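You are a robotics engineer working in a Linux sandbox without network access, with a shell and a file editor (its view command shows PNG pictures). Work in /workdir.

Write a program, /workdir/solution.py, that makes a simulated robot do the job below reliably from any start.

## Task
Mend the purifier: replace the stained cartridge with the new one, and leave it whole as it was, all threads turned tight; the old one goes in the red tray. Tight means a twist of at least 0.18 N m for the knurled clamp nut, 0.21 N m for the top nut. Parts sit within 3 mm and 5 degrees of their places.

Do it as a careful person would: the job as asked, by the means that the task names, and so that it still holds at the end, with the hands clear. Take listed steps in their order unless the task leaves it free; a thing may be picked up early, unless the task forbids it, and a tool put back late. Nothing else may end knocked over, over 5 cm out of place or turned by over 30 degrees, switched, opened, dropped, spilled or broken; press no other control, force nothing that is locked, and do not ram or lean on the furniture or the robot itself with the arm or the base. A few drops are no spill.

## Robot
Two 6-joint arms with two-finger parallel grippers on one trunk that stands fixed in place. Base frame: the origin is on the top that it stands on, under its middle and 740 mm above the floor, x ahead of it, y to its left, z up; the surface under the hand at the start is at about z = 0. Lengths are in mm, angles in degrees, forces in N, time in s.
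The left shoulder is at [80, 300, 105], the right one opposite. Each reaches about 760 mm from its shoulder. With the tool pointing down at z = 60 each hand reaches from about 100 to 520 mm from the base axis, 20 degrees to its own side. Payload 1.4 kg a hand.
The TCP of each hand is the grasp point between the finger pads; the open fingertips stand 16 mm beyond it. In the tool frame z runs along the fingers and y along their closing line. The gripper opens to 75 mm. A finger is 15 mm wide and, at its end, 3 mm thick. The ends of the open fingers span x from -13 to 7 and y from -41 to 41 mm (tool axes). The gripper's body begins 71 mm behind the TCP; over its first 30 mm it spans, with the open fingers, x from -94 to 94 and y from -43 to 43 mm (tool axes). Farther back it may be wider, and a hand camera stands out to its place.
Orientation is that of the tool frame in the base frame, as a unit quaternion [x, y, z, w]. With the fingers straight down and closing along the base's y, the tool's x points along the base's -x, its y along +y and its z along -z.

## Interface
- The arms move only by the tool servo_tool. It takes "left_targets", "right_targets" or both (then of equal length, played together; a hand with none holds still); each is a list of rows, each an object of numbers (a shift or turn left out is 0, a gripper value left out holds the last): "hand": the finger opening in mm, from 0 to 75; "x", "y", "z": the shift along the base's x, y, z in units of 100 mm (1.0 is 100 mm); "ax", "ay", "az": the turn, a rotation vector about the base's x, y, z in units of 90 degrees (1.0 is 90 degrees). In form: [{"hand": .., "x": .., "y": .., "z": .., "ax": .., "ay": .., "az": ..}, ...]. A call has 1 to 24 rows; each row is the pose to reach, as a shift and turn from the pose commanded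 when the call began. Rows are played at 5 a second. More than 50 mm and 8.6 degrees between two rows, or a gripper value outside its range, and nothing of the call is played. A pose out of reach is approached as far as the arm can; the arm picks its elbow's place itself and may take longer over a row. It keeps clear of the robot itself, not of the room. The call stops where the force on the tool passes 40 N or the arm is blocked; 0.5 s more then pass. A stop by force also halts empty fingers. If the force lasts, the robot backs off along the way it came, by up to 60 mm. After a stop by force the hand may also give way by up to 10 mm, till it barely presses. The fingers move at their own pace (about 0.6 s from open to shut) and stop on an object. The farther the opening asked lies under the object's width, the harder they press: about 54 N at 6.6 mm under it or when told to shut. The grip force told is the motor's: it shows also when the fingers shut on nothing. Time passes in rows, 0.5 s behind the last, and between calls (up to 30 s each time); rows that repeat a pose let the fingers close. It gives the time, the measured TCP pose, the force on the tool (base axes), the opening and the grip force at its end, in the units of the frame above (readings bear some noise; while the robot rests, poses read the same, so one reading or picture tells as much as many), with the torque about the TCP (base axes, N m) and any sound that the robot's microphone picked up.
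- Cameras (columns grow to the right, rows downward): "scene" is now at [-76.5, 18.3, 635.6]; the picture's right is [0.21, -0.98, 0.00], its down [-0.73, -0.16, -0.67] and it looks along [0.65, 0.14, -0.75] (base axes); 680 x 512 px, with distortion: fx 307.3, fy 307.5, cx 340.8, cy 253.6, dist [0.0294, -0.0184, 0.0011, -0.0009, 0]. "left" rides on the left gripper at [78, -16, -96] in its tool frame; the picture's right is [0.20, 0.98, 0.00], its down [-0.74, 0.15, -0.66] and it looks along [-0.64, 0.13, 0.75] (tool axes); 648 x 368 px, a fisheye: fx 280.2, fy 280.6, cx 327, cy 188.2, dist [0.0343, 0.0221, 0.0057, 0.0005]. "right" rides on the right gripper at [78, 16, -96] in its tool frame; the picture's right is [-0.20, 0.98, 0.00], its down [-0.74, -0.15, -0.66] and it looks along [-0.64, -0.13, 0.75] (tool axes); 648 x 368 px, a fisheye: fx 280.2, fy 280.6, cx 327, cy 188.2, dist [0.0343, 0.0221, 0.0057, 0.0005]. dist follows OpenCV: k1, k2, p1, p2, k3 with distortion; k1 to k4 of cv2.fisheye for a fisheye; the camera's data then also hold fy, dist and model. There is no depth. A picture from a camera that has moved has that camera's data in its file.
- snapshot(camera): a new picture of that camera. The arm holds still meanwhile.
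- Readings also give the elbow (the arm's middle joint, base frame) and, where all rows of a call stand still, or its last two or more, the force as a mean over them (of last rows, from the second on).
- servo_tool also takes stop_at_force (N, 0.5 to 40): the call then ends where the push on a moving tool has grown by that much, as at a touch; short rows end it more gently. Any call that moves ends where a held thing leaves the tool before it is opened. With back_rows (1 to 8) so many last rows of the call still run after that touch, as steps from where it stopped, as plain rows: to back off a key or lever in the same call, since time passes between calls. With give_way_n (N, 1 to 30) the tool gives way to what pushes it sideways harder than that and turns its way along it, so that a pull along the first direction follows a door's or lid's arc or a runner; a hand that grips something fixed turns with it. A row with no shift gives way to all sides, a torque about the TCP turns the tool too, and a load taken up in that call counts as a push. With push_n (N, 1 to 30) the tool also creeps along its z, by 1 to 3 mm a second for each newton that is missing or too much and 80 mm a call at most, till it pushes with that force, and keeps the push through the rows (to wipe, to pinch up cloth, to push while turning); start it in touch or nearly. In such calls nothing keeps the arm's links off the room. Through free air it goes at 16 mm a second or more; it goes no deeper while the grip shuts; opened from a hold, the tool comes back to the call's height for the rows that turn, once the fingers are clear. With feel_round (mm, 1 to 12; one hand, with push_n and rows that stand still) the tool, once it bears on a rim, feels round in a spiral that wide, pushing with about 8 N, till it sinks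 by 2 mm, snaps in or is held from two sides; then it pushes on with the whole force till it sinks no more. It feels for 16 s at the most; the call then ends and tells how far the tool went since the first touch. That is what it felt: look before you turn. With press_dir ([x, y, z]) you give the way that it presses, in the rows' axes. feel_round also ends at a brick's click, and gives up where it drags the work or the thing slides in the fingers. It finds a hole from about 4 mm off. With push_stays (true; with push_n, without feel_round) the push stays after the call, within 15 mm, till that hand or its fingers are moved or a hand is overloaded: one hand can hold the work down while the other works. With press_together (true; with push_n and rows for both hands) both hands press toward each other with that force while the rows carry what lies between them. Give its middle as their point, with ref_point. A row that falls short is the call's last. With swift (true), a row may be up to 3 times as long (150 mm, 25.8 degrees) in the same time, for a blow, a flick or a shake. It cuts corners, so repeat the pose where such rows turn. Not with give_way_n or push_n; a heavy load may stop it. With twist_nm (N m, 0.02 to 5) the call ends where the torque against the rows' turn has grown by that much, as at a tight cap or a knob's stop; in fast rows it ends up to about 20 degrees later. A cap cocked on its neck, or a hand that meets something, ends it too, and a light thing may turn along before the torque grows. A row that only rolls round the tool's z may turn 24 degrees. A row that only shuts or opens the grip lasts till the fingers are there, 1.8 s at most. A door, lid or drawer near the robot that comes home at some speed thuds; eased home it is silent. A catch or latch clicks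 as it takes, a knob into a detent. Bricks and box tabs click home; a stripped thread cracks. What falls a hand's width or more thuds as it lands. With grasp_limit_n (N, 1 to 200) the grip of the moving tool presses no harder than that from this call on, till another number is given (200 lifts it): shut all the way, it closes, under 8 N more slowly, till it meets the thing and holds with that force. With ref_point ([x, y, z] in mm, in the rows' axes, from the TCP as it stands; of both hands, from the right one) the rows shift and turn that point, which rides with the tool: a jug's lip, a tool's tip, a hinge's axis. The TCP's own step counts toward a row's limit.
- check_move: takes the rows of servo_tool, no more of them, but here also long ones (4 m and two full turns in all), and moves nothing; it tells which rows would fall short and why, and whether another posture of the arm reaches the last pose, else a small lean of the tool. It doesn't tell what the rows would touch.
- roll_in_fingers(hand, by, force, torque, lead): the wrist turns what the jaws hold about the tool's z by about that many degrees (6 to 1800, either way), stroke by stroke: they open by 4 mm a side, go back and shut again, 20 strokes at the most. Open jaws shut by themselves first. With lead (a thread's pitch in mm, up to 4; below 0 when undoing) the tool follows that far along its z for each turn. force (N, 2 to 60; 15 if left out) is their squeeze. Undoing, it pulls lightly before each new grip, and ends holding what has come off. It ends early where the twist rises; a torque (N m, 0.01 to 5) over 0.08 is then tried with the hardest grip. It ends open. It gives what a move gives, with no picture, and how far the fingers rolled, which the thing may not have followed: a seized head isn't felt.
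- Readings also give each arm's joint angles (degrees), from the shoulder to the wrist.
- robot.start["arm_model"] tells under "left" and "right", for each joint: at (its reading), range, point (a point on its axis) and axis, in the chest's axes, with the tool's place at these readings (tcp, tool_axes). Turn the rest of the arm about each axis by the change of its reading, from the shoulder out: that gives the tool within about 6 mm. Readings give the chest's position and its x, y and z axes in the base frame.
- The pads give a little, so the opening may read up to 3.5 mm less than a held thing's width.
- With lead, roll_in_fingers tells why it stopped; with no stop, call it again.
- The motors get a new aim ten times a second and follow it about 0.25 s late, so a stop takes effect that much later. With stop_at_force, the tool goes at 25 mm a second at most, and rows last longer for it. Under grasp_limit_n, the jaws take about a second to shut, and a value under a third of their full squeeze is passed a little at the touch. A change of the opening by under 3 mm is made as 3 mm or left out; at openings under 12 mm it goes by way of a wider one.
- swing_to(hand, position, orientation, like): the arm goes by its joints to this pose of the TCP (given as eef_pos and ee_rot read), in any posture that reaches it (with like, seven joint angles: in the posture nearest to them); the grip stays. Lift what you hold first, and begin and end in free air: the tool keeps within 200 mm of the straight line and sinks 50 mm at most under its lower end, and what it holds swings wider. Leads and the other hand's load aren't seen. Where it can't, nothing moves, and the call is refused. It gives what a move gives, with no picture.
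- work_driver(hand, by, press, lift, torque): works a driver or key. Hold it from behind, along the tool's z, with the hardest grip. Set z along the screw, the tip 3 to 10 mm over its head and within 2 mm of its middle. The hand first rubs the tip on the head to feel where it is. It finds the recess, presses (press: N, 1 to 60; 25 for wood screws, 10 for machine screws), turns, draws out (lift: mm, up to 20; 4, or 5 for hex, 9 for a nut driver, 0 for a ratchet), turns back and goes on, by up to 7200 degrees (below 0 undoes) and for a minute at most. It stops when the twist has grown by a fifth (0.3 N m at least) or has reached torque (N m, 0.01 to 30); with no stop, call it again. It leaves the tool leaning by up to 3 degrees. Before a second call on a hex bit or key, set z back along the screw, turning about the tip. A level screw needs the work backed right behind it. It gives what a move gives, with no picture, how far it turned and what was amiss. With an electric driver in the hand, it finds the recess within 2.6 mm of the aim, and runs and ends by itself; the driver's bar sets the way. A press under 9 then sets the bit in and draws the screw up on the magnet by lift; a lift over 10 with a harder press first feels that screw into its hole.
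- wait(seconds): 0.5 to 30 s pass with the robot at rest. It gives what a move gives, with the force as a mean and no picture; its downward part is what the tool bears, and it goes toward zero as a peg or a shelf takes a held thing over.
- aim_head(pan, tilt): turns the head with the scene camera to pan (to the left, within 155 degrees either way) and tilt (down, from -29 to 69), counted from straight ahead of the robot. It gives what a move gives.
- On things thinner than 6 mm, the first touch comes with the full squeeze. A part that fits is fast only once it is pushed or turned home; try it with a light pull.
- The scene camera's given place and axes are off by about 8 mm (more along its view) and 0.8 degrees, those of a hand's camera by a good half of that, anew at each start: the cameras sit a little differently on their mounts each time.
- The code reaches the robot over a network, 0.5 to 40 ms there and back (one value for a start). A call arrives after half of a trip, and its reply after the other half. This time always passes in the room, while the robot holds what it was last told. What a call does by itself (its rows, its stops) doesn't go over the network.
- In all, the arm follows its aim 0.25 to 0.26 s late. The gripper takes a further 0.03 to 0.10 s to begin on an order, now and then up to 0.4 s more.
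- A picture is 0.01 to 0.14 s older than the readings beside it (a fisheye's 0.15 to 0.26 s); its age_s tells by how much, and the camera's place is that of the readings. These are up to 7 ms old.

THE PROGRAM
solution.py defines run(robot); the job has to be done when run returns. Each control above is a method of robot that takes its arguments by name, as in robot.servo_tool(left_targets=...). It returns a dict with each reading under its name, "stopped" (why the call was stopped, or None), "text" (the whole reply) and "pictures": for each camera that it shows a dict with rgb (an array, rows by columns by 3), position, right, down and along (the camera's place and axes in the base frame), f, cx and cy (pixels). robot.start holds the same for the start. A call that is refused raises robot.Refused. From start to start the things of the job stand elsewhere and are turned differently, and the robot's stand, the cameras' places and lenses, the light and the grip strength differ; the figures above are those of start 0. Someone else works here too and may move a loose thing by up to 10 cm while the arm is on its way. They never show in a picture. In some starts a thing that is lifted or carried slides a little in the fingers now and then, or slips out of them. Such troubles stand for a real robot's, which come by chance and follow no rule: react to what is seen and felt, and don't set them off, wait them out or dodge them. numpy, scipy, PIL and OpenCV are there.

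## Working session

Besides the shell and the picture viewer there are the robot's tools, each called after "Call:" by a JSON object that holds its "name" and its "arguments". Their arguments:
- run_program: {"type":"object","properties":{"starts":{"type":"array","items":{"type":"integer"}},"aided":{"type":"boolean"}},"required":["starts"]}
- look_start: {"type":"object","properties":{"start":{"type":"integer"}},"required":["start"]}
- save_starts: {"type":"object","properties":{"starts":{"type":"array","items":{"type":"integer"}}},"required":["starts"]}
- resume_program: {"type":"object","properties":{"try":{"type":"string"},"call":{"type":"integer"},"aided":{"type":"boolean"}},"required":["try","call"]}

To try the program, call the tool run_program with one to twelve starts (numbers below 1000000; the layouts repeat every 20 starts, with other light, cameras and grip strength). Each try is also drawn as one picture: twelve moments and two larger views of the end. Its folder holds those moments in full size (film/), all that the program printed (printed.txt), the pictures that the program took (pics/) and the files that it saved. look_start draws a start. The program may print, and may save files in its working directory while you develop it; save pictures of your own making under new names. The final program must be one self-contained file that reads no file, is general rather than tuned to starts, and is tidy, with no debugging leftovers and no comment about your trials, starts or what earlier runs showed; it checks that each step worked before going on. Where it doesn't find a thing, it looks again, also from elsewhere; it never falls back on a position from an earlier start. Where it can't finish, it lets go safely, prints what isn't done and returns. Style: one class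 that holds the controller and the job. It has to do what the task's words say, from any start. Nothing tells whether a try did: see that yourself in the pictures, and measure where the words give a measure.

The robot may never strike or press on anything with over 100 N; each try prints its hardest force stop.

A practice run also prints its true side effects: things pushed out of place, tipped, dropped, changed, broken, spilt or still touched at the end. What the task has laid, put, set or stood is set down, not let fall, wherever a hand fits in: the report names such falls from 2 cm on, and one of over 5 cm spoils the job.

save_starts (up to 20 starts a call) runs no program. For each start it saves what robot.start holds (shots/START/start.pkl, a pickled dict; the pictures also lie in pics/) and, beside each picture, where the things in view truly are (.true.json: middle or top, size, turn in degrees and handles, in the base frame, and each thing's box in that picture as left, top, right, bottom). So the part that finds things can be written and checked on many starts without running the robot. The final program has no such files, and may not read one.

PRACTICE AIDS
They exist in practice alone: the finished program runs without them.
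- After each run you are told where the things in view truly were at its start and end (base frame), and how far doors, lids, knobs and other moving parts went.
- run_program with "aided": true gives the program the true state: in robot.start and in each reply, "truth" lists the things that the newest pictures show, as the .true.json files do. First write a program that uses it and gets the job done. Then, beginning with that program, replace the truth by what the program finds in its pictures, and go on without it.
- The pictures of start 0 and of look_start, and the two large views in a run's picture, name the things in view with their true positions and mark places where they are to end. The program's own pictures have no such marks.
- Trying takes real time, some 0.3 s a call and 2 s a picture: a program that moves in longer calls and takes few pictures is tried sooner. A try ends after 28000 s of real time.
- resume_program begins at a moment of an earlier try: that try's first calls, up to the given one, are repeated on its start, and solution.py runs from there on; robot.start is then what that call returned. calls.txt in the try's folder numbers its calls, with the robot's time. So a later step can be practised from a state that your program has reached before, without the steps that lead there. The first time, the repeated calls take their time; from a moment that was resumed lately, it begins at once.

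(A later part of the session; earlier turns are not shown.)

```bash
cd /workdir; cat src/a_head.py src/b_things.py; cat dev/dbg.py dev/r2.py dev/r6.py dev/f.sh dev/ed.py
```

```text
"""Replace the stained cartridge of a water purifier with a two-armed robot.

The purifier is a stack on a rod: cartridge, pressure disc, clamp nut, housing, top nut.
The parts come off one by one and are parked on the table, the old cartridge goes in the
red tray, and the stack is rebuilt round the new one.

The arms' readings are millimetres and degrees off, so every step is aimed by the hand's
camera: models of the things are fitted to the edges in its pictures, and each sight of
the purifier also refines a model of that arm's error.

Lengths are in mm and angles in degrees. A pose is a 4 x 4 matrix in the base frame.
"""
from itertools import product
from types import SimpleNamespace as Record

import cv2
import numpy as np
from numpy.linalg import inv, norm
from scipy.spatial.transform import Rotation


# ---------------------------------------------------------------- geometry

UP = np.array([0.0, 0.0, 1.0])


def unit(vectors):
    return vectors / (norm(vectors, axis=-1, keepdims=True) + 1e-12)


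def wrapped(angle):
    return (angle + 180) % 360 - 180


def bearing(vector):
    return np.degrees(np.arctan2(vector[1], vector[0]))


def pose(position=(0, 0, 0), turn=(0, 0, 0)):
    """The pose with this position and rotation vector."""
    result = np.eye(4)
    result[:3, :3] = cv2.Rodrigues(np.radians(np.asarray(turn, float)))[0]
    result[:3, 3] = position
    return result


def turn_of(transform):
    return Rotation.from_matrix(transform[:3, :3]).as_rotvec(degrees=True)


def moved(transform, points):
    return np.asarray(points) @ transform[:3, :3].T + transform[:3, 3]


def nudged(transform, change, pivot):
    """Shift by change[:3] and turn by change[3:] about the pivot."""
    return pose(pivot + change[:3], change[3:]) @ pose(-pivot) @ transform


def tilt_of(transform):
    return np.degrees(np.arccos(np.clip(transform[2, 2], -1, 1)))


def circle(radius, height, count=48):
    angles = np.linspace(0, 2 * np.pi, count, endpoint=False)
    return np.c_[radius * np.cos(angles), radius * np.sin(angles), np.full(count, height)]


def cylinder(radius, low, high, colour, fillet=0.0, rims=(), bore=-np.inf):
    """A solid is a convex core swollen by a fillet. rims: the radii of edges on its faces."""
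    inner = radius - fillet

    def distance(points):
        off_axis = np.hypot(points[..., 0], points[..., 1])
        across = np.maximum(off_axis - inner, bore - off_axis)
        along = np.abs(points[..., 2] - (low + high) / 2) - (high - low) / 2 + fillet
        outside = np.hypot(np.maximum(across, 0), np.maximum(along, 0))
        return outside + np.minimum(np.maximum(across, along), 0) - fillet

    core = np.vstack([circle(inner, low + fillet), circle(inner, high - fillet)])
    faces = ((high - 0.55 * fillet, UP), (low + 0.55 * fillet, -UP))
    rims = [(circle(size, height, 24), facing) for size in rims for height, facing in faces]
    return Record(core=core, fillet=fillet, colour=colour, distance=distance, rims=rims)


def box(low, high, colour, fillet=0.0):
    low, high = np.array(low, float) + fillet, np.array(high, float) - fillet

    def distance(points):
        beyond = np.maximum(low - points, points - high)
        return norm(np.maximum(beyond, 0), axis=-1) + np.minimum(beyond.max(-1), 0) - fillet

    core = np.array(np.meshgrid(*zip(low, high))).reshape(3, -1).T
    return Record(core=core, fillet=fillet, colour=colour, distance=distance, rims=[])


def raised(solid, height):
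    offset = height * UP
    return Record(core=solid.core + offset, fillet=solid.fillet, colour=solid.colour,
                  distance=lambda points: solid.distance(points - offset),
                  rims=[(rim + offset, facing) for rim, facing in solid.rims])


# ---------------------------------------------------------------- the things

def cartridge(colour):
    return [cylinder(21.15, 28.4, 35, "blue", rims=(6.2, 21.15)), cylinder(20.9, -28.4, 28.4, colour),
            cylinder(21.15, -35, -28.4, "blue", rims=(6.2, 21.15))]


def part(solids, radius, height, seat, grip, width, ledges=(), lead=0.0):
    """A part's origin is its middle. seat: the height of its underside in the purifier; grip: how far
    under its top it is gripped; width: what the fingers then read; ledges: other heights of its underside
    where it can rest on the rod; lead: the pitch of its thread."""
    return Record(solids=solids, radius=radius, height=height, seat=seat, grip=grip, width=width, ledges=ledges,
                  lead=lead)


PARTS = {
    "top nut": part([cylinder(16.45, -9, 9, "blue", 1.5, [16.2])], 16, 18, 134, 4.5, 30.5, [140], lead=1.0),
    "housing": part([cylinder(29, -55, 55, "black", rims=(4, 29))], 29, 110, 24, 30, 57, [30, 38]),
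    "clamp nut": part([cylinder(13.15, -7, 7, "brass", rims=(4.2, 13.15))], 13, 14, 106, 2, 24, [113], lead=1.25),
    "disc": part([cylinder(20.1, -6.3, 6, "orange", rims=(4.7, 20.1))], 20, 12, 94, 0, 36.5, [102, 118]),
    "old cartridge": part(cartridge("table"), 21, 70, 24, 18, 38, [32]),
    "new cartridge": part(cartridge("white"), 21, 70, 24, 18, 38, [32]),
}
ORDER = ["new cartridge", "disc", "clamp nut", "housing", "top nut"]
# These go on with one end up only.
HANDED = ["clamp nut", "housing", "top nut"]
ROD_TIP = 144.0
THREAD_TURNS = 5.8
MOST_SETBACKS = 12
# The twist, in N m, that both nuts are tightened with.
TWIST = 0.3
# The foot stands loose: the variance of x, y and yaw that a piece of work on it adds, and that a shove does.
DRIFT = np.diag([0.7, 0.7, 0.5]) ** 2
SHOVE = np.diag([10.0, 10.0, 7.0]) ** 2
FOOT = box([-69.3, -56.15, 0], [69.3, 56.15, 22.8], "white", 9.1)
FRAME = [FOOT, cylinder(35.5, 22, 29.5, None, bore=31), cylinder(5.7, 22, 31, "blue", 1.5),
         cylinder(3.9, 30, 117, None, 1.0), cylinder(2.65, 113, ROD_TIP, None, 1.3)]
# The foot's outline doesn't tell on which of two corners the spout stands.
SPOUTS = {1: box([45, 25, 0], [100, 55, 112], None), -1: box([-100, -55, 0], [-45, -25, 112], None)}
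SPOUT_FOOT = np.vstack([circle(4, 23.5, 16), circle(8, 23.5, 16)]) + [52, 39, 0]
TRAY, TRAY_FLOOR = [box([-65, -55, 0], [65, 55, 34], "red", 8)], 4.0
TRAY_WALLS = [box([x0, y0, 0], [x1, y1, 32], None)
              for x0, y0, x1, y1 in ((-65, -55, -60, 55), (60, -55, 65, 55), (-65, -55, 65, -50), (-65, 50, 65, 55))]
BOARD = [box([-45, -45, 0], [45, 45, 8], "wood", 1), cylinder(6, 8, 20, None)]
LEAFLET, LEAFLET_LEAN = [box([0, -240, 0], [5, 240, 330], "white")], 36.0
BEHIND_LEAFLET = [box([0, -240, -150], [200, 240, 330], None)]
MAST = [cylinder(52, 0, 30, None), cylinder(35, 0, 700, None)]
OTHER_HAND = [box([-105, -75, -230], [115, 75, 15], None)]
ARM_BASE = [cylinder(98, 0, 100, None), cylinder(55, 0, 160, None)]


def skin_of(name):
    """Points all over a part's round side."""
    size = PARTS[name]
    return np.vstack([circle(size.radius, height, 16) for height in np.linspace(-0.5, 0.5, 7) * size.height])


def seated(name):
    """The solids of a part at its place in the purifier."""
    return [raised(solid, PARTS[name].seat + PARTS[name].height / 2) for solid in PARTS[name].solids]


# ---------------------------------------------------------------- the hands

HANDS = ("left", "right")
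# The ways to travel, lowest first: the height to rise to, and whether to draw the hand in.
ROUTES = [(0, False), (150, False), (210, False), (280, False), (290, True)]
ANY_PITCH = (20, 32, 44, 50, 5, -20, -40)
# How far a part is pushed that can't be gripped where it is.
PUSH = 45
GRIP_POINT = np.array([-1.5, 0.0, 7.0])
MOUNTS = {"left": pose([78.3, -16.2, -96.1], [-34.38, -27.93, 74.69]),
          "right": pose([78.3, 16.2, -96.1], [-29.5, -36.25, 96.82])}
# Half hidden by the fingers, a held part is fitted this much too near to the camera.
HELD_DEPTH = 1.0
# Corners of a finger's outline in tool axes; y counts outward from its pad.
FINGER_BACK = np.array([[6.4, 0.2, 14.2], [7.2, 2.75, 14.2], [7.2, 7.6, -13.3], [7.4, 23.3, -51.4]])
FINGER_FRONT = np.array([[6.4, 0.2, 14.2], [-4.6, -0.15, 13.15], [-32.9, 0.95, -18.6]])


def finger_distance(points, opening):
    """About how far points in tool axes lie outside the fingers and the gripper's body."""
    x, y, z = points[..., 0], np.abs(points[..., 1]) - opening / 2, points[..., 2]
    thickness = np.interp(z, [-70, -51, -13.3, 14.2], [25, 23.3, 7.6, 2.7])
    finger = np.max([z - 14.2, x - 7.2, 0.75 * (0.89 * (z - 13.2) - 4.6 - x), -y, y - thickness], axis=0)
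    return np.minimum(finger, np.max([z + 68, x - 25, np.abs(points[..., 1]) - 65], axis=0))



# ---------------- development harness
import pickle, time, base64, sys, traceback
T0=time.time()
np.set_printoptions(precision=1, suppress=True, linewidth=190)
MOST_SETBACKS=4
class Dev(Mender):
    n=0; watch=(); shots=0; log=None; tag=''
    def say(self,*a,show=False):
        if self.log is None: self.log=open('log.txt','w')
        line=f"[{self.n} t{self.reading['clock']:.0f}] "+' '.join(str(np.round(x,2)) if isinstance(x,(float,np.floating)) else str(x) for x in a)
        self.log.write(line+'\n'); self.log.flush()
        if show: print(line)
    def call(self,control,**k):
        r=Mender.call(self,control,**k); self.n+=1
        extra={a:b for a,b in r.items() if not a.startswith(('stops so far','left_','right_','chest','head','text','clock','stopped','truth','pictures','taken','left joints','right joints'))}
        if r.get('stopped') or extra: self.say('  !',control,r.get('stopped'),extra)
        return r
    def state(self): return {k:v for k,v in self.__dict__.items() if k not in('robot','log','reading','rng')}
    def checkpoint(self,tag):
        pickle.dump(self.state(),open(f'state{self.n}.pkl','wb')); self.say('checkpoint',tag)
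    def look(self,camera):
        v=Mender.look(self,camera); p=self.reading['pictures'][camera]
        pickle.dump(dict(pic=dict(p,rgb=cv2.imencode('.png',p['rgb'])[1]),camera=camera,pose=v.pose,tool=v.tool,opening=v.opening,state=self.state(),reading={a:b for a,b in self.reading.items() if a!='pictures'}),open(f'v{self.n}.pkl','wb'))
        for t in self.reading.get('truth') or []:
            if any(w in t['name'] for w in self.watch): self.say('     TRUTH',t['name'],t.get('centre'),'tilt',t.get('tilt'),'yaw',t.get('yaw'))
        return v
    def sight_purifier(self,hand,view):
        a=view.tool.copy(); p=self.purifier; ok=Mender.sight_purifier(self,hand,view); self.say('  sight',hand,ok,view.tool[:3,3]-a[:3,3],turn_of(view.tool@inv(a)),LAST[0],'drift',(self.purifier-p)[:2,3],round(turn_of(self.purifier@inv(p))[2],1)); return ok
    def measure_grip(self,view):
        a=view.tool@self.held.grip; ok=Mender.measure_grip(self,view); b=view.tool@self.held.grip
        self.say('  grip',self.held.name,f'S{ok:.2f}',(b[:3,3]-a[:3,3])@pose(turn=[0,0,heading_of(view.tool)])[:3,:3],turn_of(b@inv(a))@view.tool[:3,:3],LAST[0],'w',view.opening); return ok
    def part_fits(self,name,view):
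        f=Mender.part_fits(self,name,view); b=max(f,key=lambda x:x.score) if f else None; self.say('  spot',name,bool(f),b.pose[:3,3] if f else '',b.pose[:3,2] if f else '',LAST[1][:3]); return f
    def spot_tray(self,view):
        ok=Mender.spot_tray(self,view); self.say('  spot tray',ok,self.tray[:3,3] if ok else '',LAST[1]); return ok
    def brief(self,tag,hand,show=False):
        l=self.reading; T=self.tool(hand); o=self.purifier[:3,3]
        at=(T@self.held.grip)[:3,3]-o-UP*PARTS[self.held.name].height/2 if self.held else moved(T,GRIP_POINT)-o
        self.say(tag,at,'hd',round(heading_of(T),1),'F',l[hand+'_ft_force'],'T',l[hand+'_ft_torque'],'w',l[hand+'_gripper_width'],show=show)
    def turn(self,nut,heading,*a,**k):
        r=Mender.turn(self,nut,heading,*a,**k); self.brief(f'  turn {nut.turned:.0f} h{nut.height:.1f} {a} {r}',self.held.hand); return r
    def regrip(self,nut,heading):
        Mender.regrip(self,nut,heading); self.brief('  regrip',self.held.hand)
    def bottom(self):
        T=self.tool(self.held.hand); return (moved(T@self.held.grip,[0,0,-PARTS[self.held.name].height/2])-self.purifier[:3,3])@pose(turn=[0,0,heading_of(T)])[:3,:3]
    def play(self,hand,targets,*a,**k):
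        r=Mender.play(self,hand,targets,*a,**k); who=sys._getframe(1).f_code.co_name; who=sys._getframe(2).f_code.co_name if who=='play' else who
        if who in('lower_on_rod','bring_over_rod','rub') and self.held:
            F=np.array(self.reading[hand+'_ft_force'])@pose(turn=[0,0,heading_of(self.tool(hand))])[:3,:3]
            self.say('    '+('hover' if who[0]=='b' else 'RUB' if who=='rub' else 'down'),self.held.name,self.bottom(),'F',F)
        return r
    def lower_on_rod(self,heading,rest):
        n=self.n; Mender.lower_on_rod(self,heading,rest); self.say('  GATE',self.held.name,rest,'calls',self.n-n,self.bottom())
    def spot_on_rod(self,name,view):
        ok=Mender.spot_on_rod(self,name,view); self.say('  on rod',name,ok,self.above_seat,LAST[0]); return ok
    def step(self):
        self.checkpoint(f'stack {self.stack[-1:]} held {self.held and self.held.name} fitted {len(self.fitted)} wall {time.time()-T0:.0f}')
        try: return Mender.step(self)
        except Exception as e:
            self.say('SETBACK',repr(e),[f'{f.name}:{f.lineno}' for f in traceback.extract_tb(e.__traceback__)][1:],show=not isinstance(e,RuntimeError)); raise
    def press_down(self,hand,*a):
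        r=Mender.press_down(self,hand,*a); self.brief(f'  press {r:.1f}',hand); return r
    def shut(self,hand,name,grip,*a):
        self.brief('  before shut '+name,hand); r=Mender.shut(self,hand,name,grip,*a); self.brief(f'  shut {r}',hand); return r
    def travel(self,hand,goal,opening=None):
        Mender.travel(self,hand,goal,opening); T=self.tool(hand); self.say('  travel',hand,goal[:3,3],'hd',round(heading_of(T)),'pitch',round(np.degrees(np.arcsin(-T[2,0]))),'miss',T[:3,3]-goal[:3,3],'w',self.opening(hand))
LAST=['','']
_fit_edges,_find_body=fit_edges,find_body
def fit_edges(*a,**k):
    f=_fit_edges(*a,**k); LAST[0]=f's{f.support:.2f} n{f.count}'; return f
def find_body(*a,**k):
    f=_find_body(*a,**k); LAST[1]=[f'{x.score:.2f}/{x.support:.2f}' for x in f]; return f
def make(robot):
    m=Dev(robot)
    if STATE:
        s=pickle.loads(base64.b64decode(STATE)); m.__dict__.update(s)
    return m
def run(robot):
    m=make(robot)
    try: m.mend()
    except Exception: m.say(traceback.format_exc()[-700:],show=True)
    m.say('END fitted',len(m.fitted),f'wall {time.time()-T0:.0f}',show=True)
import random
MOST_SETBACKS=14
class Dev2(Dev):
    """lets go of parts on purpose soon after they are lifted, to practise recovering them"""
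    began=0; armed=None; left=4; chance=0.45
    def step(self):
        self.began=self.n; return Dev.step(self)
    def state(self): return {k:v for k,v in Dev.state(self).items() if k not in('armed',)}
    def call(self,control,**k):
        if self.n-self.began>330 or self.reading['clock']>1500: raise KeyboardInterrupt('step too long')
        return Dev.call(self,control,**k)
    def shut(self,hand,name,grip,*a):
        r=Dev.shut(self,hand,name,grip,*a); self.armed=None
        if r and self.left and self.rng.random()<self.chance and self.reading['clock']<1000: self.armed=(self.tool(hand)[:3,3],self.rng.uniform(42,85))
        return r
    def push(self,name):
        self.say('PUSH',name,self.loose[name][:3,3],self.loose[name][:3,2],show=True); Dev.push(self,name); self.say('PUSHED',self.loose[name][:3,3],self.loose[name][:3,2],show=True)
    def play(self,hand,targets,*a,**k):
        held=self.load_of(hand)
        if held and self.armed:
            far=[i for i,T in enumerate(targets) if norm(T[:3,3]-self.armed[0])>self.armed[1]]
            if far:
                i=far[0]; self.armed=None; self.left-=1; self.watch=(held.name,); rows=[*targets[:i+2]]; rows+=[rows[-1]]*(i+3-len(rows))
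                self.held=None; Mender.play(self,hand,rows,{max(i-1,0):min(75,PARTS[held.name].width+7)},touching=k.get('touching',False)); self.held=held
                self.say('INDUCED',held.name,(self.tool(hand)@held.grip)[:3,3],show=True); self.check_hold(hand,'left the tool')
        return Dev.play(self,hand,targets,*a,**k)
def run(robot):
    m=Dev2(robot); m.rng=random.Random(int(abs(robot.start['pictures']['scene']['rgb'].astype(float).sum())))
    if STATE: m.__dict__.update(pickle.loads(base64.b64decode(STATE)))
    try: m.mend()
    except BaseException: m.say(traceback.format_exc()[-300:],show=True)
    m.say('END fitted',len(m.fitted),f'wall {time.time()-T0:.0f}',show=True)
f () 
{ 
    awk -F'[[ ]' -v a=$2 -v b=$3 '$2>=a && $2<=b' ${RUN:-027}_start$1/log.txt | grep -v "turn \|regrip\|hover\|down \|RUB" | awk '/TRUTH/{k=$0; sub(/^[^ ]* [^ ]* */,"",k); if(k==last) next; last=k} {print}' | cut -c1-${4:-150}
}
def sub(f,a,b,count=1):
    s=open(f).read(); assert s.count(a)>=1,(f,a); open(f,'w').write(s.replace(a,b,count))
def between(f,a,b,new):
    s=open(f).read(); i=s.index(a); j=s.index(b,i) if b else len(s); open(f,'w').write(s[:i]+new+s[j:])
A,B,C,D,E,F,G,H,I=['/workdir/src/'+n+'.py' for n in 'a_head b_things c_vision d_find e_arm f_class g_handle h_rod i_job'.split()]
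X='/workdir/dev/dbg.py'
```

```bash
cd /workdir/runs; export RUN=029; source /workdir/dev/f.sh; f 73 330 445 170 | head -120
```

```text
[331 t531]   spot clamp nut True [ 396.5 -398.     7.1] [0. 0. 1.] ['1.00/0.90']
[333 t533]   before shut clamp nut [ 127.9 -356.6   11.9] hd -16.4 F [-0.7, 1.0, 0.0] T [0.02, 0.02, -0.02] w 47.6
[334 t534]   shut True [ 127.8 -357.    -0.1] hd -16.1 F [-1.8, 0.6, 0.4] T [0.04, -0.01, 0.03] w 23.4
[336 t535]   grip clamp nut S0.98 [ 2.4 -0.3 -0.6] [ 0.  -0.1 -0. ] s0.98 n55 w 23.4
[339 t544]   travel right [263.9 -46.4 176.6] hd 51 pitch 20 miss [0.7 0.1 0.1] w 23.4
[340 t544]      TRUTH pressure disc [260.0, -49.0, 100.0] tilt 0 yaw -79.0
[340 t544]   grip clamp nut S0.97 [ 1.1 -0.3 -0.8] [ 0.1  0.4 -0. ] s0.97 n56 w 23.4
[340 t544]   sight right 191 [ 0.5 -0.1 -0.5] [-0.1 -0.2  0. ] s0.59 n191 drift [-0.2  0. ] -0.0
[342 t545]   grip clamp nut S0.96 [ 0.1 -0.  -0. ] [ 0.1  0.  -0.1] s0.96 n55 w 23.4
[342 t545]   sight right 193 [ 0.2  0.3 -0. ] [ 0. -0.  0.] s0.58 n193 drift [-0.1 -0.2] -0.0
[347 t550]   grip clamp nut S0.98 [-0.1 -0.   0. ] [ 0.2  0.1 -0.1] s0.98 n57 w 23.4
[347 t550]   sight right 200 [-0.  -0.2 -0.1] [0.  0.1 0. ] s0.57 n200 drift [0.  0.1] -0.0
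[355 t559]      TRUTH pressure disc [260.0, -48.0, 100.0] tilt 0 yaw -79.0
[355 t559]   grip clamp nut S0.79 [-0.2  0.   0.3] [-0.4  1.2  0.1] s0.44 n25 w 23.4
[355 t559]   sight right 218 [-0.2 -0.4 -0.4] [ 0. -0. -0.] s0.56 n218 drift [0.1 0.1] 0.0
[355 t559]   GATE clamp nut 113.25 calls 11 [  2.4  -0.3 112.2]
[386 t663]   ! servo_tool stopped in row 18 (right hand): the torque grew by the amount asked; the commanded pose is now the measured one {}
[388 t668]   ! servo_tool stopped in row 7 (right hand): the torque grew by the amount asked; the commanded pose is now the measured one {}
[391 t670]      TRUTH pressure disc [261.0, -48.0, 100.0] tilt 0 yaw -64.0
[391 t670]   sight right 171 [ 0.4 -0.3 -0.3] [ 0.8 -0.6 -0.1] s0.58 n171 drift [-0.1  0.4] 0.7
[391 t670]   on rod clamp nut True -0.02 s0.79 n64
[391 t670] checkpoint stack ['clamp nut'] held None fitted 3 wall 3392
[392 t676]   travel right [ 275.8 -458.5  149.8] hd -36 pitch 19 miss [2.  1.4 1.4] w 74.9
[393 t676]   spot housing False   ['0.71/0.49', '0.71/0.49', '0.37/0.17']
[395 t681]   travel right [ 268.4 -336.5  196.3] hd -10 pitch 16 miss [-0.8 -1.1  1.6] w 74.9
[396 t681]   spot housing True [ 270.7 -469.6   56.7] [0. 0. 1.] ['0.72/0.68', '0.25/0.08', '0.23/0.05']
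[397 t684]   travel right [ 267.8 -467.2  149.8] hd -39 pitch 20 miss [0.4 0.4 0.8] w 74.9
[398 t684]   spot housing False   ['0.75/0.52', '0.74/0.51', '0.39/0.17']
[402 t689]   spot housing False   []
[404 t692]   before shut housing [   3.3 -428.3   81. ] hd -38.8 F [0.0, -0.7, -0.3] T [0.02, -0.01, 0.02] w 74.9
[407 t696]   shut False [   4.2 -427.1  143.9] hd -38.8 F [0.0, -0.1, -0.3] T [-0.06, -0.02, 0.01] w 74.9
[408 t698]   travel right [ 268.4 -336.5  196.3] hd -10 pitch 16 miss [ 0.9 -1.3  0.3] w 74.9
[409 t698]   spot housing False   ['0.25/0.08', '0.25/0.09', '0.18/0.11']
[410 t698]   spot housing False   ['0.27/0.19', '0.23/0.25', '0.14/0.07']
[411 t698]   spot housing False   []
[413 t703]   spot housing False   ['0.36/0.23', '0.24/0.35', '0.23/0.35']
[415 t706]   spot housing False   ['0.46/0.32', '0.15/0.22', '0.14/0.19']
[417 t708]   spot housing False   ['0.28/0.16', '0.26/0.14', '0.17/0.09']
[418 t712]   travel left [251.8 210.8 196.3] hd -25 pitch 16 miss [-1.   0.4 -0.5] w 74.9
[419 t712]   sight left 181 [2.7 2.2 1.6] [-0.2 -0.7  0.1] s0.57 n181 drift [-0.3 -0.7] 0.1
[419 t712]   spot housing False   ['0.45/0.50', '0.44/0.48', '0.31/0.68']
[420 t715]   travel left [268.4 336.9 196.3] hd 10 pitch 16 miss [ 1.8 -0.7  0.2] w 74.9
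[421 t717]   travel right [ 251.8 -210.4  196.3] hd 25 pitch 16 miss [-0.9  1.1  1. ] w 74.9
[422 t717]   sight right 192 [-1.2 -1.3  0.8] [0.2 0.2 0.1] s0.54 n192 drift [0.5 0.8] 0.2
[422 t717]   spot housing False   ['0.25/0.74', '0.16/0.13', '0.11/0.13']
[423 t721]   travel right [ 268.4 -336.5  196.3] hd -10 pitch 16 miss [ 0.5 -2.3 -0.8] w 74.9
[424 t724]   travel left [197.6 138.8 196.3] hd -80 pitch 16 miss [-0.   0.1  0.1] w 74.9
[425 t724]   sight left 174 [ 0.7  1.2 -1.1] [ 0.2 -0.2  0.1] s0.55 n174 drift [-0.2 -0.4] 0.1
[425 t724]   spot housing False   ['0.44/0.38', '0.43/0.37', '0.33/0.27']
[426 t730]   travel left [268.4 336.9 196.3] hd 10 pitch 16 miss [0.  0.8 0.4] w 74.9
[427 t733]   travel right [ 197.6 -138.4  196.3] hd 80 pitch 16 miss [ 0.  -0.4 -0.1] w 74.9
[428 t733]   sight right 183 [-0.6 -0.9  0.2] [-0.1  0.1  0. ] s0.50 n183 drift [0.4 0.5] -0.1
[428 t733]   spot housing False   ['0.35/0.30', '0.34/0.26', '0.26/0.34']
[429 t738]   travel right [ 268.4 -336.5  196.3] hd -10 pitch 16 miss [-1.1  1.7  0.7] w 74.9
[430 t740]   travel left [242.9 191.8 196.3] hd 15 pitch 16 miss [-0.6 -1.2 -0.4] w 74.9
[431 t740]   sight left 0 [0. 0. 0.] [0. 0. 0.] s0.18 n7 drift [0. 0.] -0.0
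[431 t740]   spot housing False   ['0.27/0.49', '0.27/0.48', '0.14/0.18']
[432 t744]   travel left [268.4 336.9 196.3] hd 10 pitch 16 miss [-1.4  0.2  0.9] w 74.9
[433 t745]   travel right [ 242.9 -191.4  196.3] hd -15 pitch 16 miss [ 2.1  0.5 -1.5] w 74.9
[434 t745]   sight right 106 [-0.9 -0.3  0.1] [0.3 0.2 0. ] s0.55 n106 drift [0.2 0.1] 0.1
[434 t745]   spot housing True [ 154.8 -415.5   17. ] [-0.8 -0.5  0.2] ['0.74/0.72', '0.73/0.70', '0.69/0.57']
[435 t751]   travel right [ 176.5 -402.8   81.9] hd 30 pitch -20 miss [-1.3  0.5  1.9] w 74.9
[436 t751]   spot housing True [ 161.9 -397.8   31.8] [-0.7 -0.7  0. ] ['0.92/0.79', '0.92/0.79', '0.91/0.80']
[437 t754] PUSH housing [ 161.9 -397.8   31.8] [-0.7 -0.7  0. ]
[438 t764]   travel right [ 215.6 -349.1   82.7] hd -29 pitch -25 miss [-2.1 -0.5  0.5] w 0.0
[439 t764]   spot housing True [ 158.6 -398.8   28.7] [-0.7 -0.7  0. ] ['1.00/0.79']
[444 t769]   spot housing True [ 161.6 -406.9   28.7] [-0.7 -0.7  0. ] ['0.69/0.60', '0.69/0.60', '0.68/0.58']
[445 t773] PUSHED [ 161.6 -406.9   28.7] [-0.7 -0.7  0. ]
```

```bash
cd /workdir/runs; awk -F'[[ ]' '$2>=628 && $2<=670' 029_start82/log.txt | grep -v TRUTH | cut -c1-150 | head -70
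```

```text
[628 t1072]     down housing [ -0.7  -0.6 103.4] F [ 3.4 -0.2  1.1]
[629 t1073]     down housing [-1.2 -1.  97.9] F [0.9 0.3 0.4]
[630 t1074]     down housing [-1.3 -1.2 92. ] F [2.  0.4 0.9]
[631 t1075]     down housing [-0.5 -0.7 85.4] F [ 1.1 -0.1 -0.6]
[632 t1076]     down housing [-1.9 -0.9 78.8] F [2.1 0.8 0. ]
[633 t1076]     down housing [-2.2 -0.4 72.6] F [1.  0.7 0.1]
[634 t1077]     down housing [-1.9 -1.4 66.5] F [ 1.8  1.1 -0.4]
[635 t1078]     down housing [-1.  -1.1 59.7] F [ 0.7 -0.1 -0.2]
[636 t1079]     down housing [-0.8 -0.4 52.6] F [ 1.8 -0.2  0.3]
[637 t1080]     down housing [-1.  -0.7 45.9] F [0.9 0.9 0.1]
[638 t1081]     down housing [-1.1 -1.2 39.5] F [ 1.9  0.4 -0.2]
[639 t1082]     down housing [ 2.4 -1.1 39.1] F [ 1.8 -0.5  0.7]
[640 t1082]   grip housing S0.86 [ 0.3  0.  -0. ] [-0.3 -0.  -0.1] s0.86 n171 w 56.3
[640 t1082]   sight right 0 [0. 0. 0.] [-0. -0.  0.] s0.45 n73 drift [0. 0.] -0.0
[641 t1086]     RUB housing [-0.3 -0.5 38.9] F [3.8 0.3 1.1]
[642 t1087]     down housing [ 2.6 -0.7 39. ] F [3.7 0.6 2.9]
[643 t1090]     RUB housing [ 0.2 -0.6 38.9] F [-1.6  0.2 -1.5]
[644 t1091]     down housing [ 1.2 -0.3 38.8] F [0.4 0.2 0.2]
[645 t1094]     RUB housing [-1.3 -0.5 38.5] F [-3.2 -0.6 -2.4]
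[646 t1095]     down housing [ 0.6 -0.6 38.6] F [ 1.4 -0.   1.5]
[647 t1098]     RUB housing [ 1.1  0.  39. ] F [3.5 0.5 1. ]
[648 t1099]     down housing [ 2.5  0.1 38.5] F [ 2.8 -1.3  3. ]
[649 t1099]   grip housing S0.85 [-0.1 -0.   0.1] [-0.1  0.1 -0.2] s0.85 n170 w 56.3
[649 t1099]   sight right 0 [0. 0. 0.] [-0.  0. -0.] s0.47 n74 drift [0. 0.] -0.0
[650 t1103]     RUB housing [ 1.9  1.5 38.8] F [1.3 1.5 0.7]
[651 t1104]     down housing [ 2.7  0.1 39.1] F [3.4 1.  2.7]
[652 t1107]     RUB housing [-0.3 -0.8 39.3] F [-1.9 -0.2 -2.1]
[653 t1108]     down housing [ 1.2 -1.1 38.6] F [-0.1  0.1  0.4]
[654 t1111]     RUB housing [ 0.1 -1.  39.1] F [ 4.1 -1.4  1.4]
[655 t1112]     down housing [ 1.7 -1.1 38.5] F [1.8 0.1 4.1]
[656 t1115]     RUB housing [ 1.4  1.6 38.9] F [2.  0.8 0.1]
[657 t1116]     down housing [ 3.   0.2 38.6] F [0.2 0.1 0.1]
[658 t1116]   grip housing S0.89 [-0.1 -0.   0.1] [ 0.   0.1 -0.3] s0.89 n177 w 56.3
[658 t1116]   sight right 0 [0. 0. 0.] [0. 0. 0.] s0.43 n68 drift [0. 0.] -0.0
[659 t1120]     RUB housing [-0.9 -0.7 38.7] F [-1.  -0.4 -1.8]
[660 t1121]     down housing [ 0.9 -1.3 38.6] F [1.1 0.6 2.6]
[661 t1124]     RUB housing [-0. -1. 39.] F [ 2.2 -1.2  0.8]
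[662 t1125]     down housing [ 1.8 -0.5 38.6] F [ 2.  -0.9  2.2]
[663 t1128]     RUB housing [ 1.5  0.6 39.2] F [4.8 1.5 0.9]
[664 t1129]     down housing [ 2.8 -0.4 38.7] F [1.7 0.4 2. ]
[665 t1132]     RUB housing [-1.3 -0.3 38.5] F [-4.2  0.8 -2.8]
[665 t1132] SETBACK RuntimeError("the housing doesn't go down the rod") ['step:1862', 'put_on:1798', 'lower_on_rod:1962', 'lower_on_rod:1773']
[665 t1132] checkpoint stack ['clamp nut'] held housing fitted 3 wall 5515
[668 t1142]   travel right [ 268.5 -336.7  196.3] hd -10 pitch 16 miss [-0.9  1.3 -0.6] w 56.3
[670 t1143]   spot top nut True [296.1 442.4   7.2] [0. 0. 1.] ['0.82/0.65', '0.80/1.00', '0.79/1.00']
[670 t1143]   spot old cartridge True [ 299.6 -184.    37.5] [0. 0. 1.] ['0.45/0.74', '0.44/0.74', '0.36/0.41']
[670 t1143]   spot tray True [ 296.5 -182.7   -0. ] ['1.00/0.85']
[670 t1143] checkpoint stack ['clamp nut'] held housing fitted 3 wall 5555
```

```bash
cd /workdir/dev; cat v1.py; python v1.py 029_start73 393 396 398 402; cd ../runs; export RUN=029; source /workdir/dev/f.sh; grep -n "housing" 029_start73/log.txt | grep -v "down \|hover\|RUB" | head -40 | cut -c1-170
```

```text
"v1.py run calls... : raw views, turned upright"
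from T import *
ims=[]
for c in sys.argv[2:]:
    d=pickle.load(open(glob.glob(f'/workdir/runs/{sys.argv[1]}')[0]+f'/v{c}.pkl','rb')); im=d['pic']['rgb'][:,:,::-1]
    im=im[::-1,::-1] if d['camera']!='scene' else cv2.resize(im,(489,368)); im=np.pad(im,((0,0),(0,648-im.shape[1]),(0,0))).copy(); cv2.putText(im,c,(5,20),0,.7,(0,255,255),2); ims.append(im)
while len(ims)%2: ims.append(0*ims[0])
cv2.imwrite('/workdir/pics/a.png',np.vstack([np.hstack(ims[i:i+2]) for i in range(0,len(ims),2)]))
64:[98 t172] checkpoint stack ['housing'] held top nut fitted 0 wall 782
67:[99 t174] checkpoint stack ['housing'] held None fitted 0 wall 791
79:[114 t189] checkpoint stack ['housing'] held top nut fitted 0 wall 853
83:[123 t205] checkpoint stack ['housing'] held None fitted 0 wall 925
88:[132 t217]   before shut housing [ -0.1   0.5 104.2] hd 51.2 F [0.0, -1.0, -0.5] T [-0.03, -0.02, -0.02] w 74.9
90:[135 t222]   grip housing S0.81 [ 0.1 -0.3 -1. ] [-0.3  0.7 -0. ] s0.81 n160 w 55.8
91:[135 t222] checkpoint stack ['clamp nut'] held housing fitted 0 wall 998
93:[138 t230]   grip housing S0.81 [-0.5  0.3  0.2] [ 0.1 -0.4 -0.2] s0.81 n161 w 55.8
335:[393 t676]   spot housing False   ['0.71/0.49', '0.71/0.49', '0.37/0.17']
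338:[396 t681]   spot housing True [ 270.7 -469.6   56.7] [0. 0. 1.] ['0.72/0.68', '0.25/0.08', '0.23/0.05']
341:[398 t684]   spot housing False   ['0.75/0.52', '0.74/0.51', '0.39/0.17']
343:[402 t689]   spot housing False   []
344:[404 t692]   before shut housing [   3.3 -428.3   81. ] hd -38.8 F [0.0, -0.7, -0.3] T [0.02, -0.01, 0.02] w 74.9
348:[409 t698]   spot housing False   ['0.25/0.08', '0.25/0.09', '0.18/0.11']
350:[410 t698]   spot housing False   ['0.27/0.19', '0.23/0.25', '0.14/0.07']
352:[411 t698]   spot housing False   []
354:[413 t703]   spot housing False   ['0.36/0.23', '0.24/0.35', '0.23/0.35']
356:[415 t706]   spot housing False   ['0.46/0.32', '0.15/0.22', '0.14/0.19']
358:[417 t708]   spot housing False   ['0.28/0.16', '0.26/0.14', '0.17/0.09']
362:[419 t712]   spot housing False   ['0.45/0.50', '0.44/0.48', '0.31/0.68']
367:[422 t717]   spot housing False   ['0.25/0.74', '0.16/0.13', '0.11/0.13']
372:[425 t724]   spot housing False   ['0.44/0.38', '0.43/0.37', '0.33/0.27']
377:[428 t733]   spot housing False   ['0.35/0.30', '0.34/0.26', '0.26/0.34']
382:[431 t740]   spot housing False   ['0.27/0.49', '0.27/0.48', '0.14/0.18']
387:[434 t745]   spot housing True [ 154.8 -415.5   17. ] [-0.8 -0.5  0.2] ['0.74/0.72', '0.73/0.70', '0.69/0.57']
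390:[436 t751]   spot housing True [ 161.9 -397.8   31.8] [-0.7 -0.7  0. ] ['0.92/0.79', '0.92/0.79', '0.91/0.80']
391:[437 t754] PUSH housing [ 161.9 -397.8   31.8] [-0.7 -0.7  0. ]
394:[439 t764]   spot housing True [ 158.6 -398.8   28.7] [-0.7 -0.7  0. ] ['1.00/0.79']
396:[444 t769]   spot housing True [ 161.6 -406.9   28.7] [-0.7 -0.7  0. ] ['0.69/0.60', '0.69/0.60', '0.68/0.58']
400:[448 t781]   spot housing True [ 166.5 -402.    33.8] [-0.7 -0.7  0. ] ['0.91/0.70', '0.91/0.69', '0.91/0.67']
405:[453 t787]   spot housing True [ 166.4 -404.    32.7] [-0.7 -0.7  0. ] ['0.84/0.61', '0.84/0.63', '0.84/0.63']
409:[456 t790]   before shut housing [-120.2 -378.4   44.8] hd -137.8 F [0.0, -0.1, 0.5] T [0.0, 0.02, 0.04] w 74.9
412:[459 t794]   grip housing S0.82 [  0.3  -0.3 -10.7] [0.3 0.9 0. ] s0.82 n132 w 55.4
415:[462 t800]   grip housing S0.86 [-3.6  0.1 -0.6] [0.2 6.  0.1] s0.86 n124 w 55.4
418:[464 t801]   grip housing S0.96 [ 0.3 -0.   0. ] [-0.6  0.6 -0.3] s0.96 n126 w 55.4
421:[470 t809]   spot housing False   ['0.65/0.54', '0.64/0.52', '0.31/0.18']
423:[473 t814]   spot housing True [ 378.2 -449.6   60.2] [0. 0. 1.] ['0.51/0.63', '0.32/0.12', '0.30/0.13']
424:[474 t814]   spot housing False   ['0.21/0.16', '0.14/0.15', '0.12/0.02']
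425:[475 t814]   spot housing True [ 379.1 -440.6   54.9] [0. 0. 1.] ['1.00/0.82']
427:[477 t819]   spot housing True [ 379.3 -441.    55.8] [0. 0. 1.] ['0.69/0.55', '0.69/0.56', '0.35/0.19']
```

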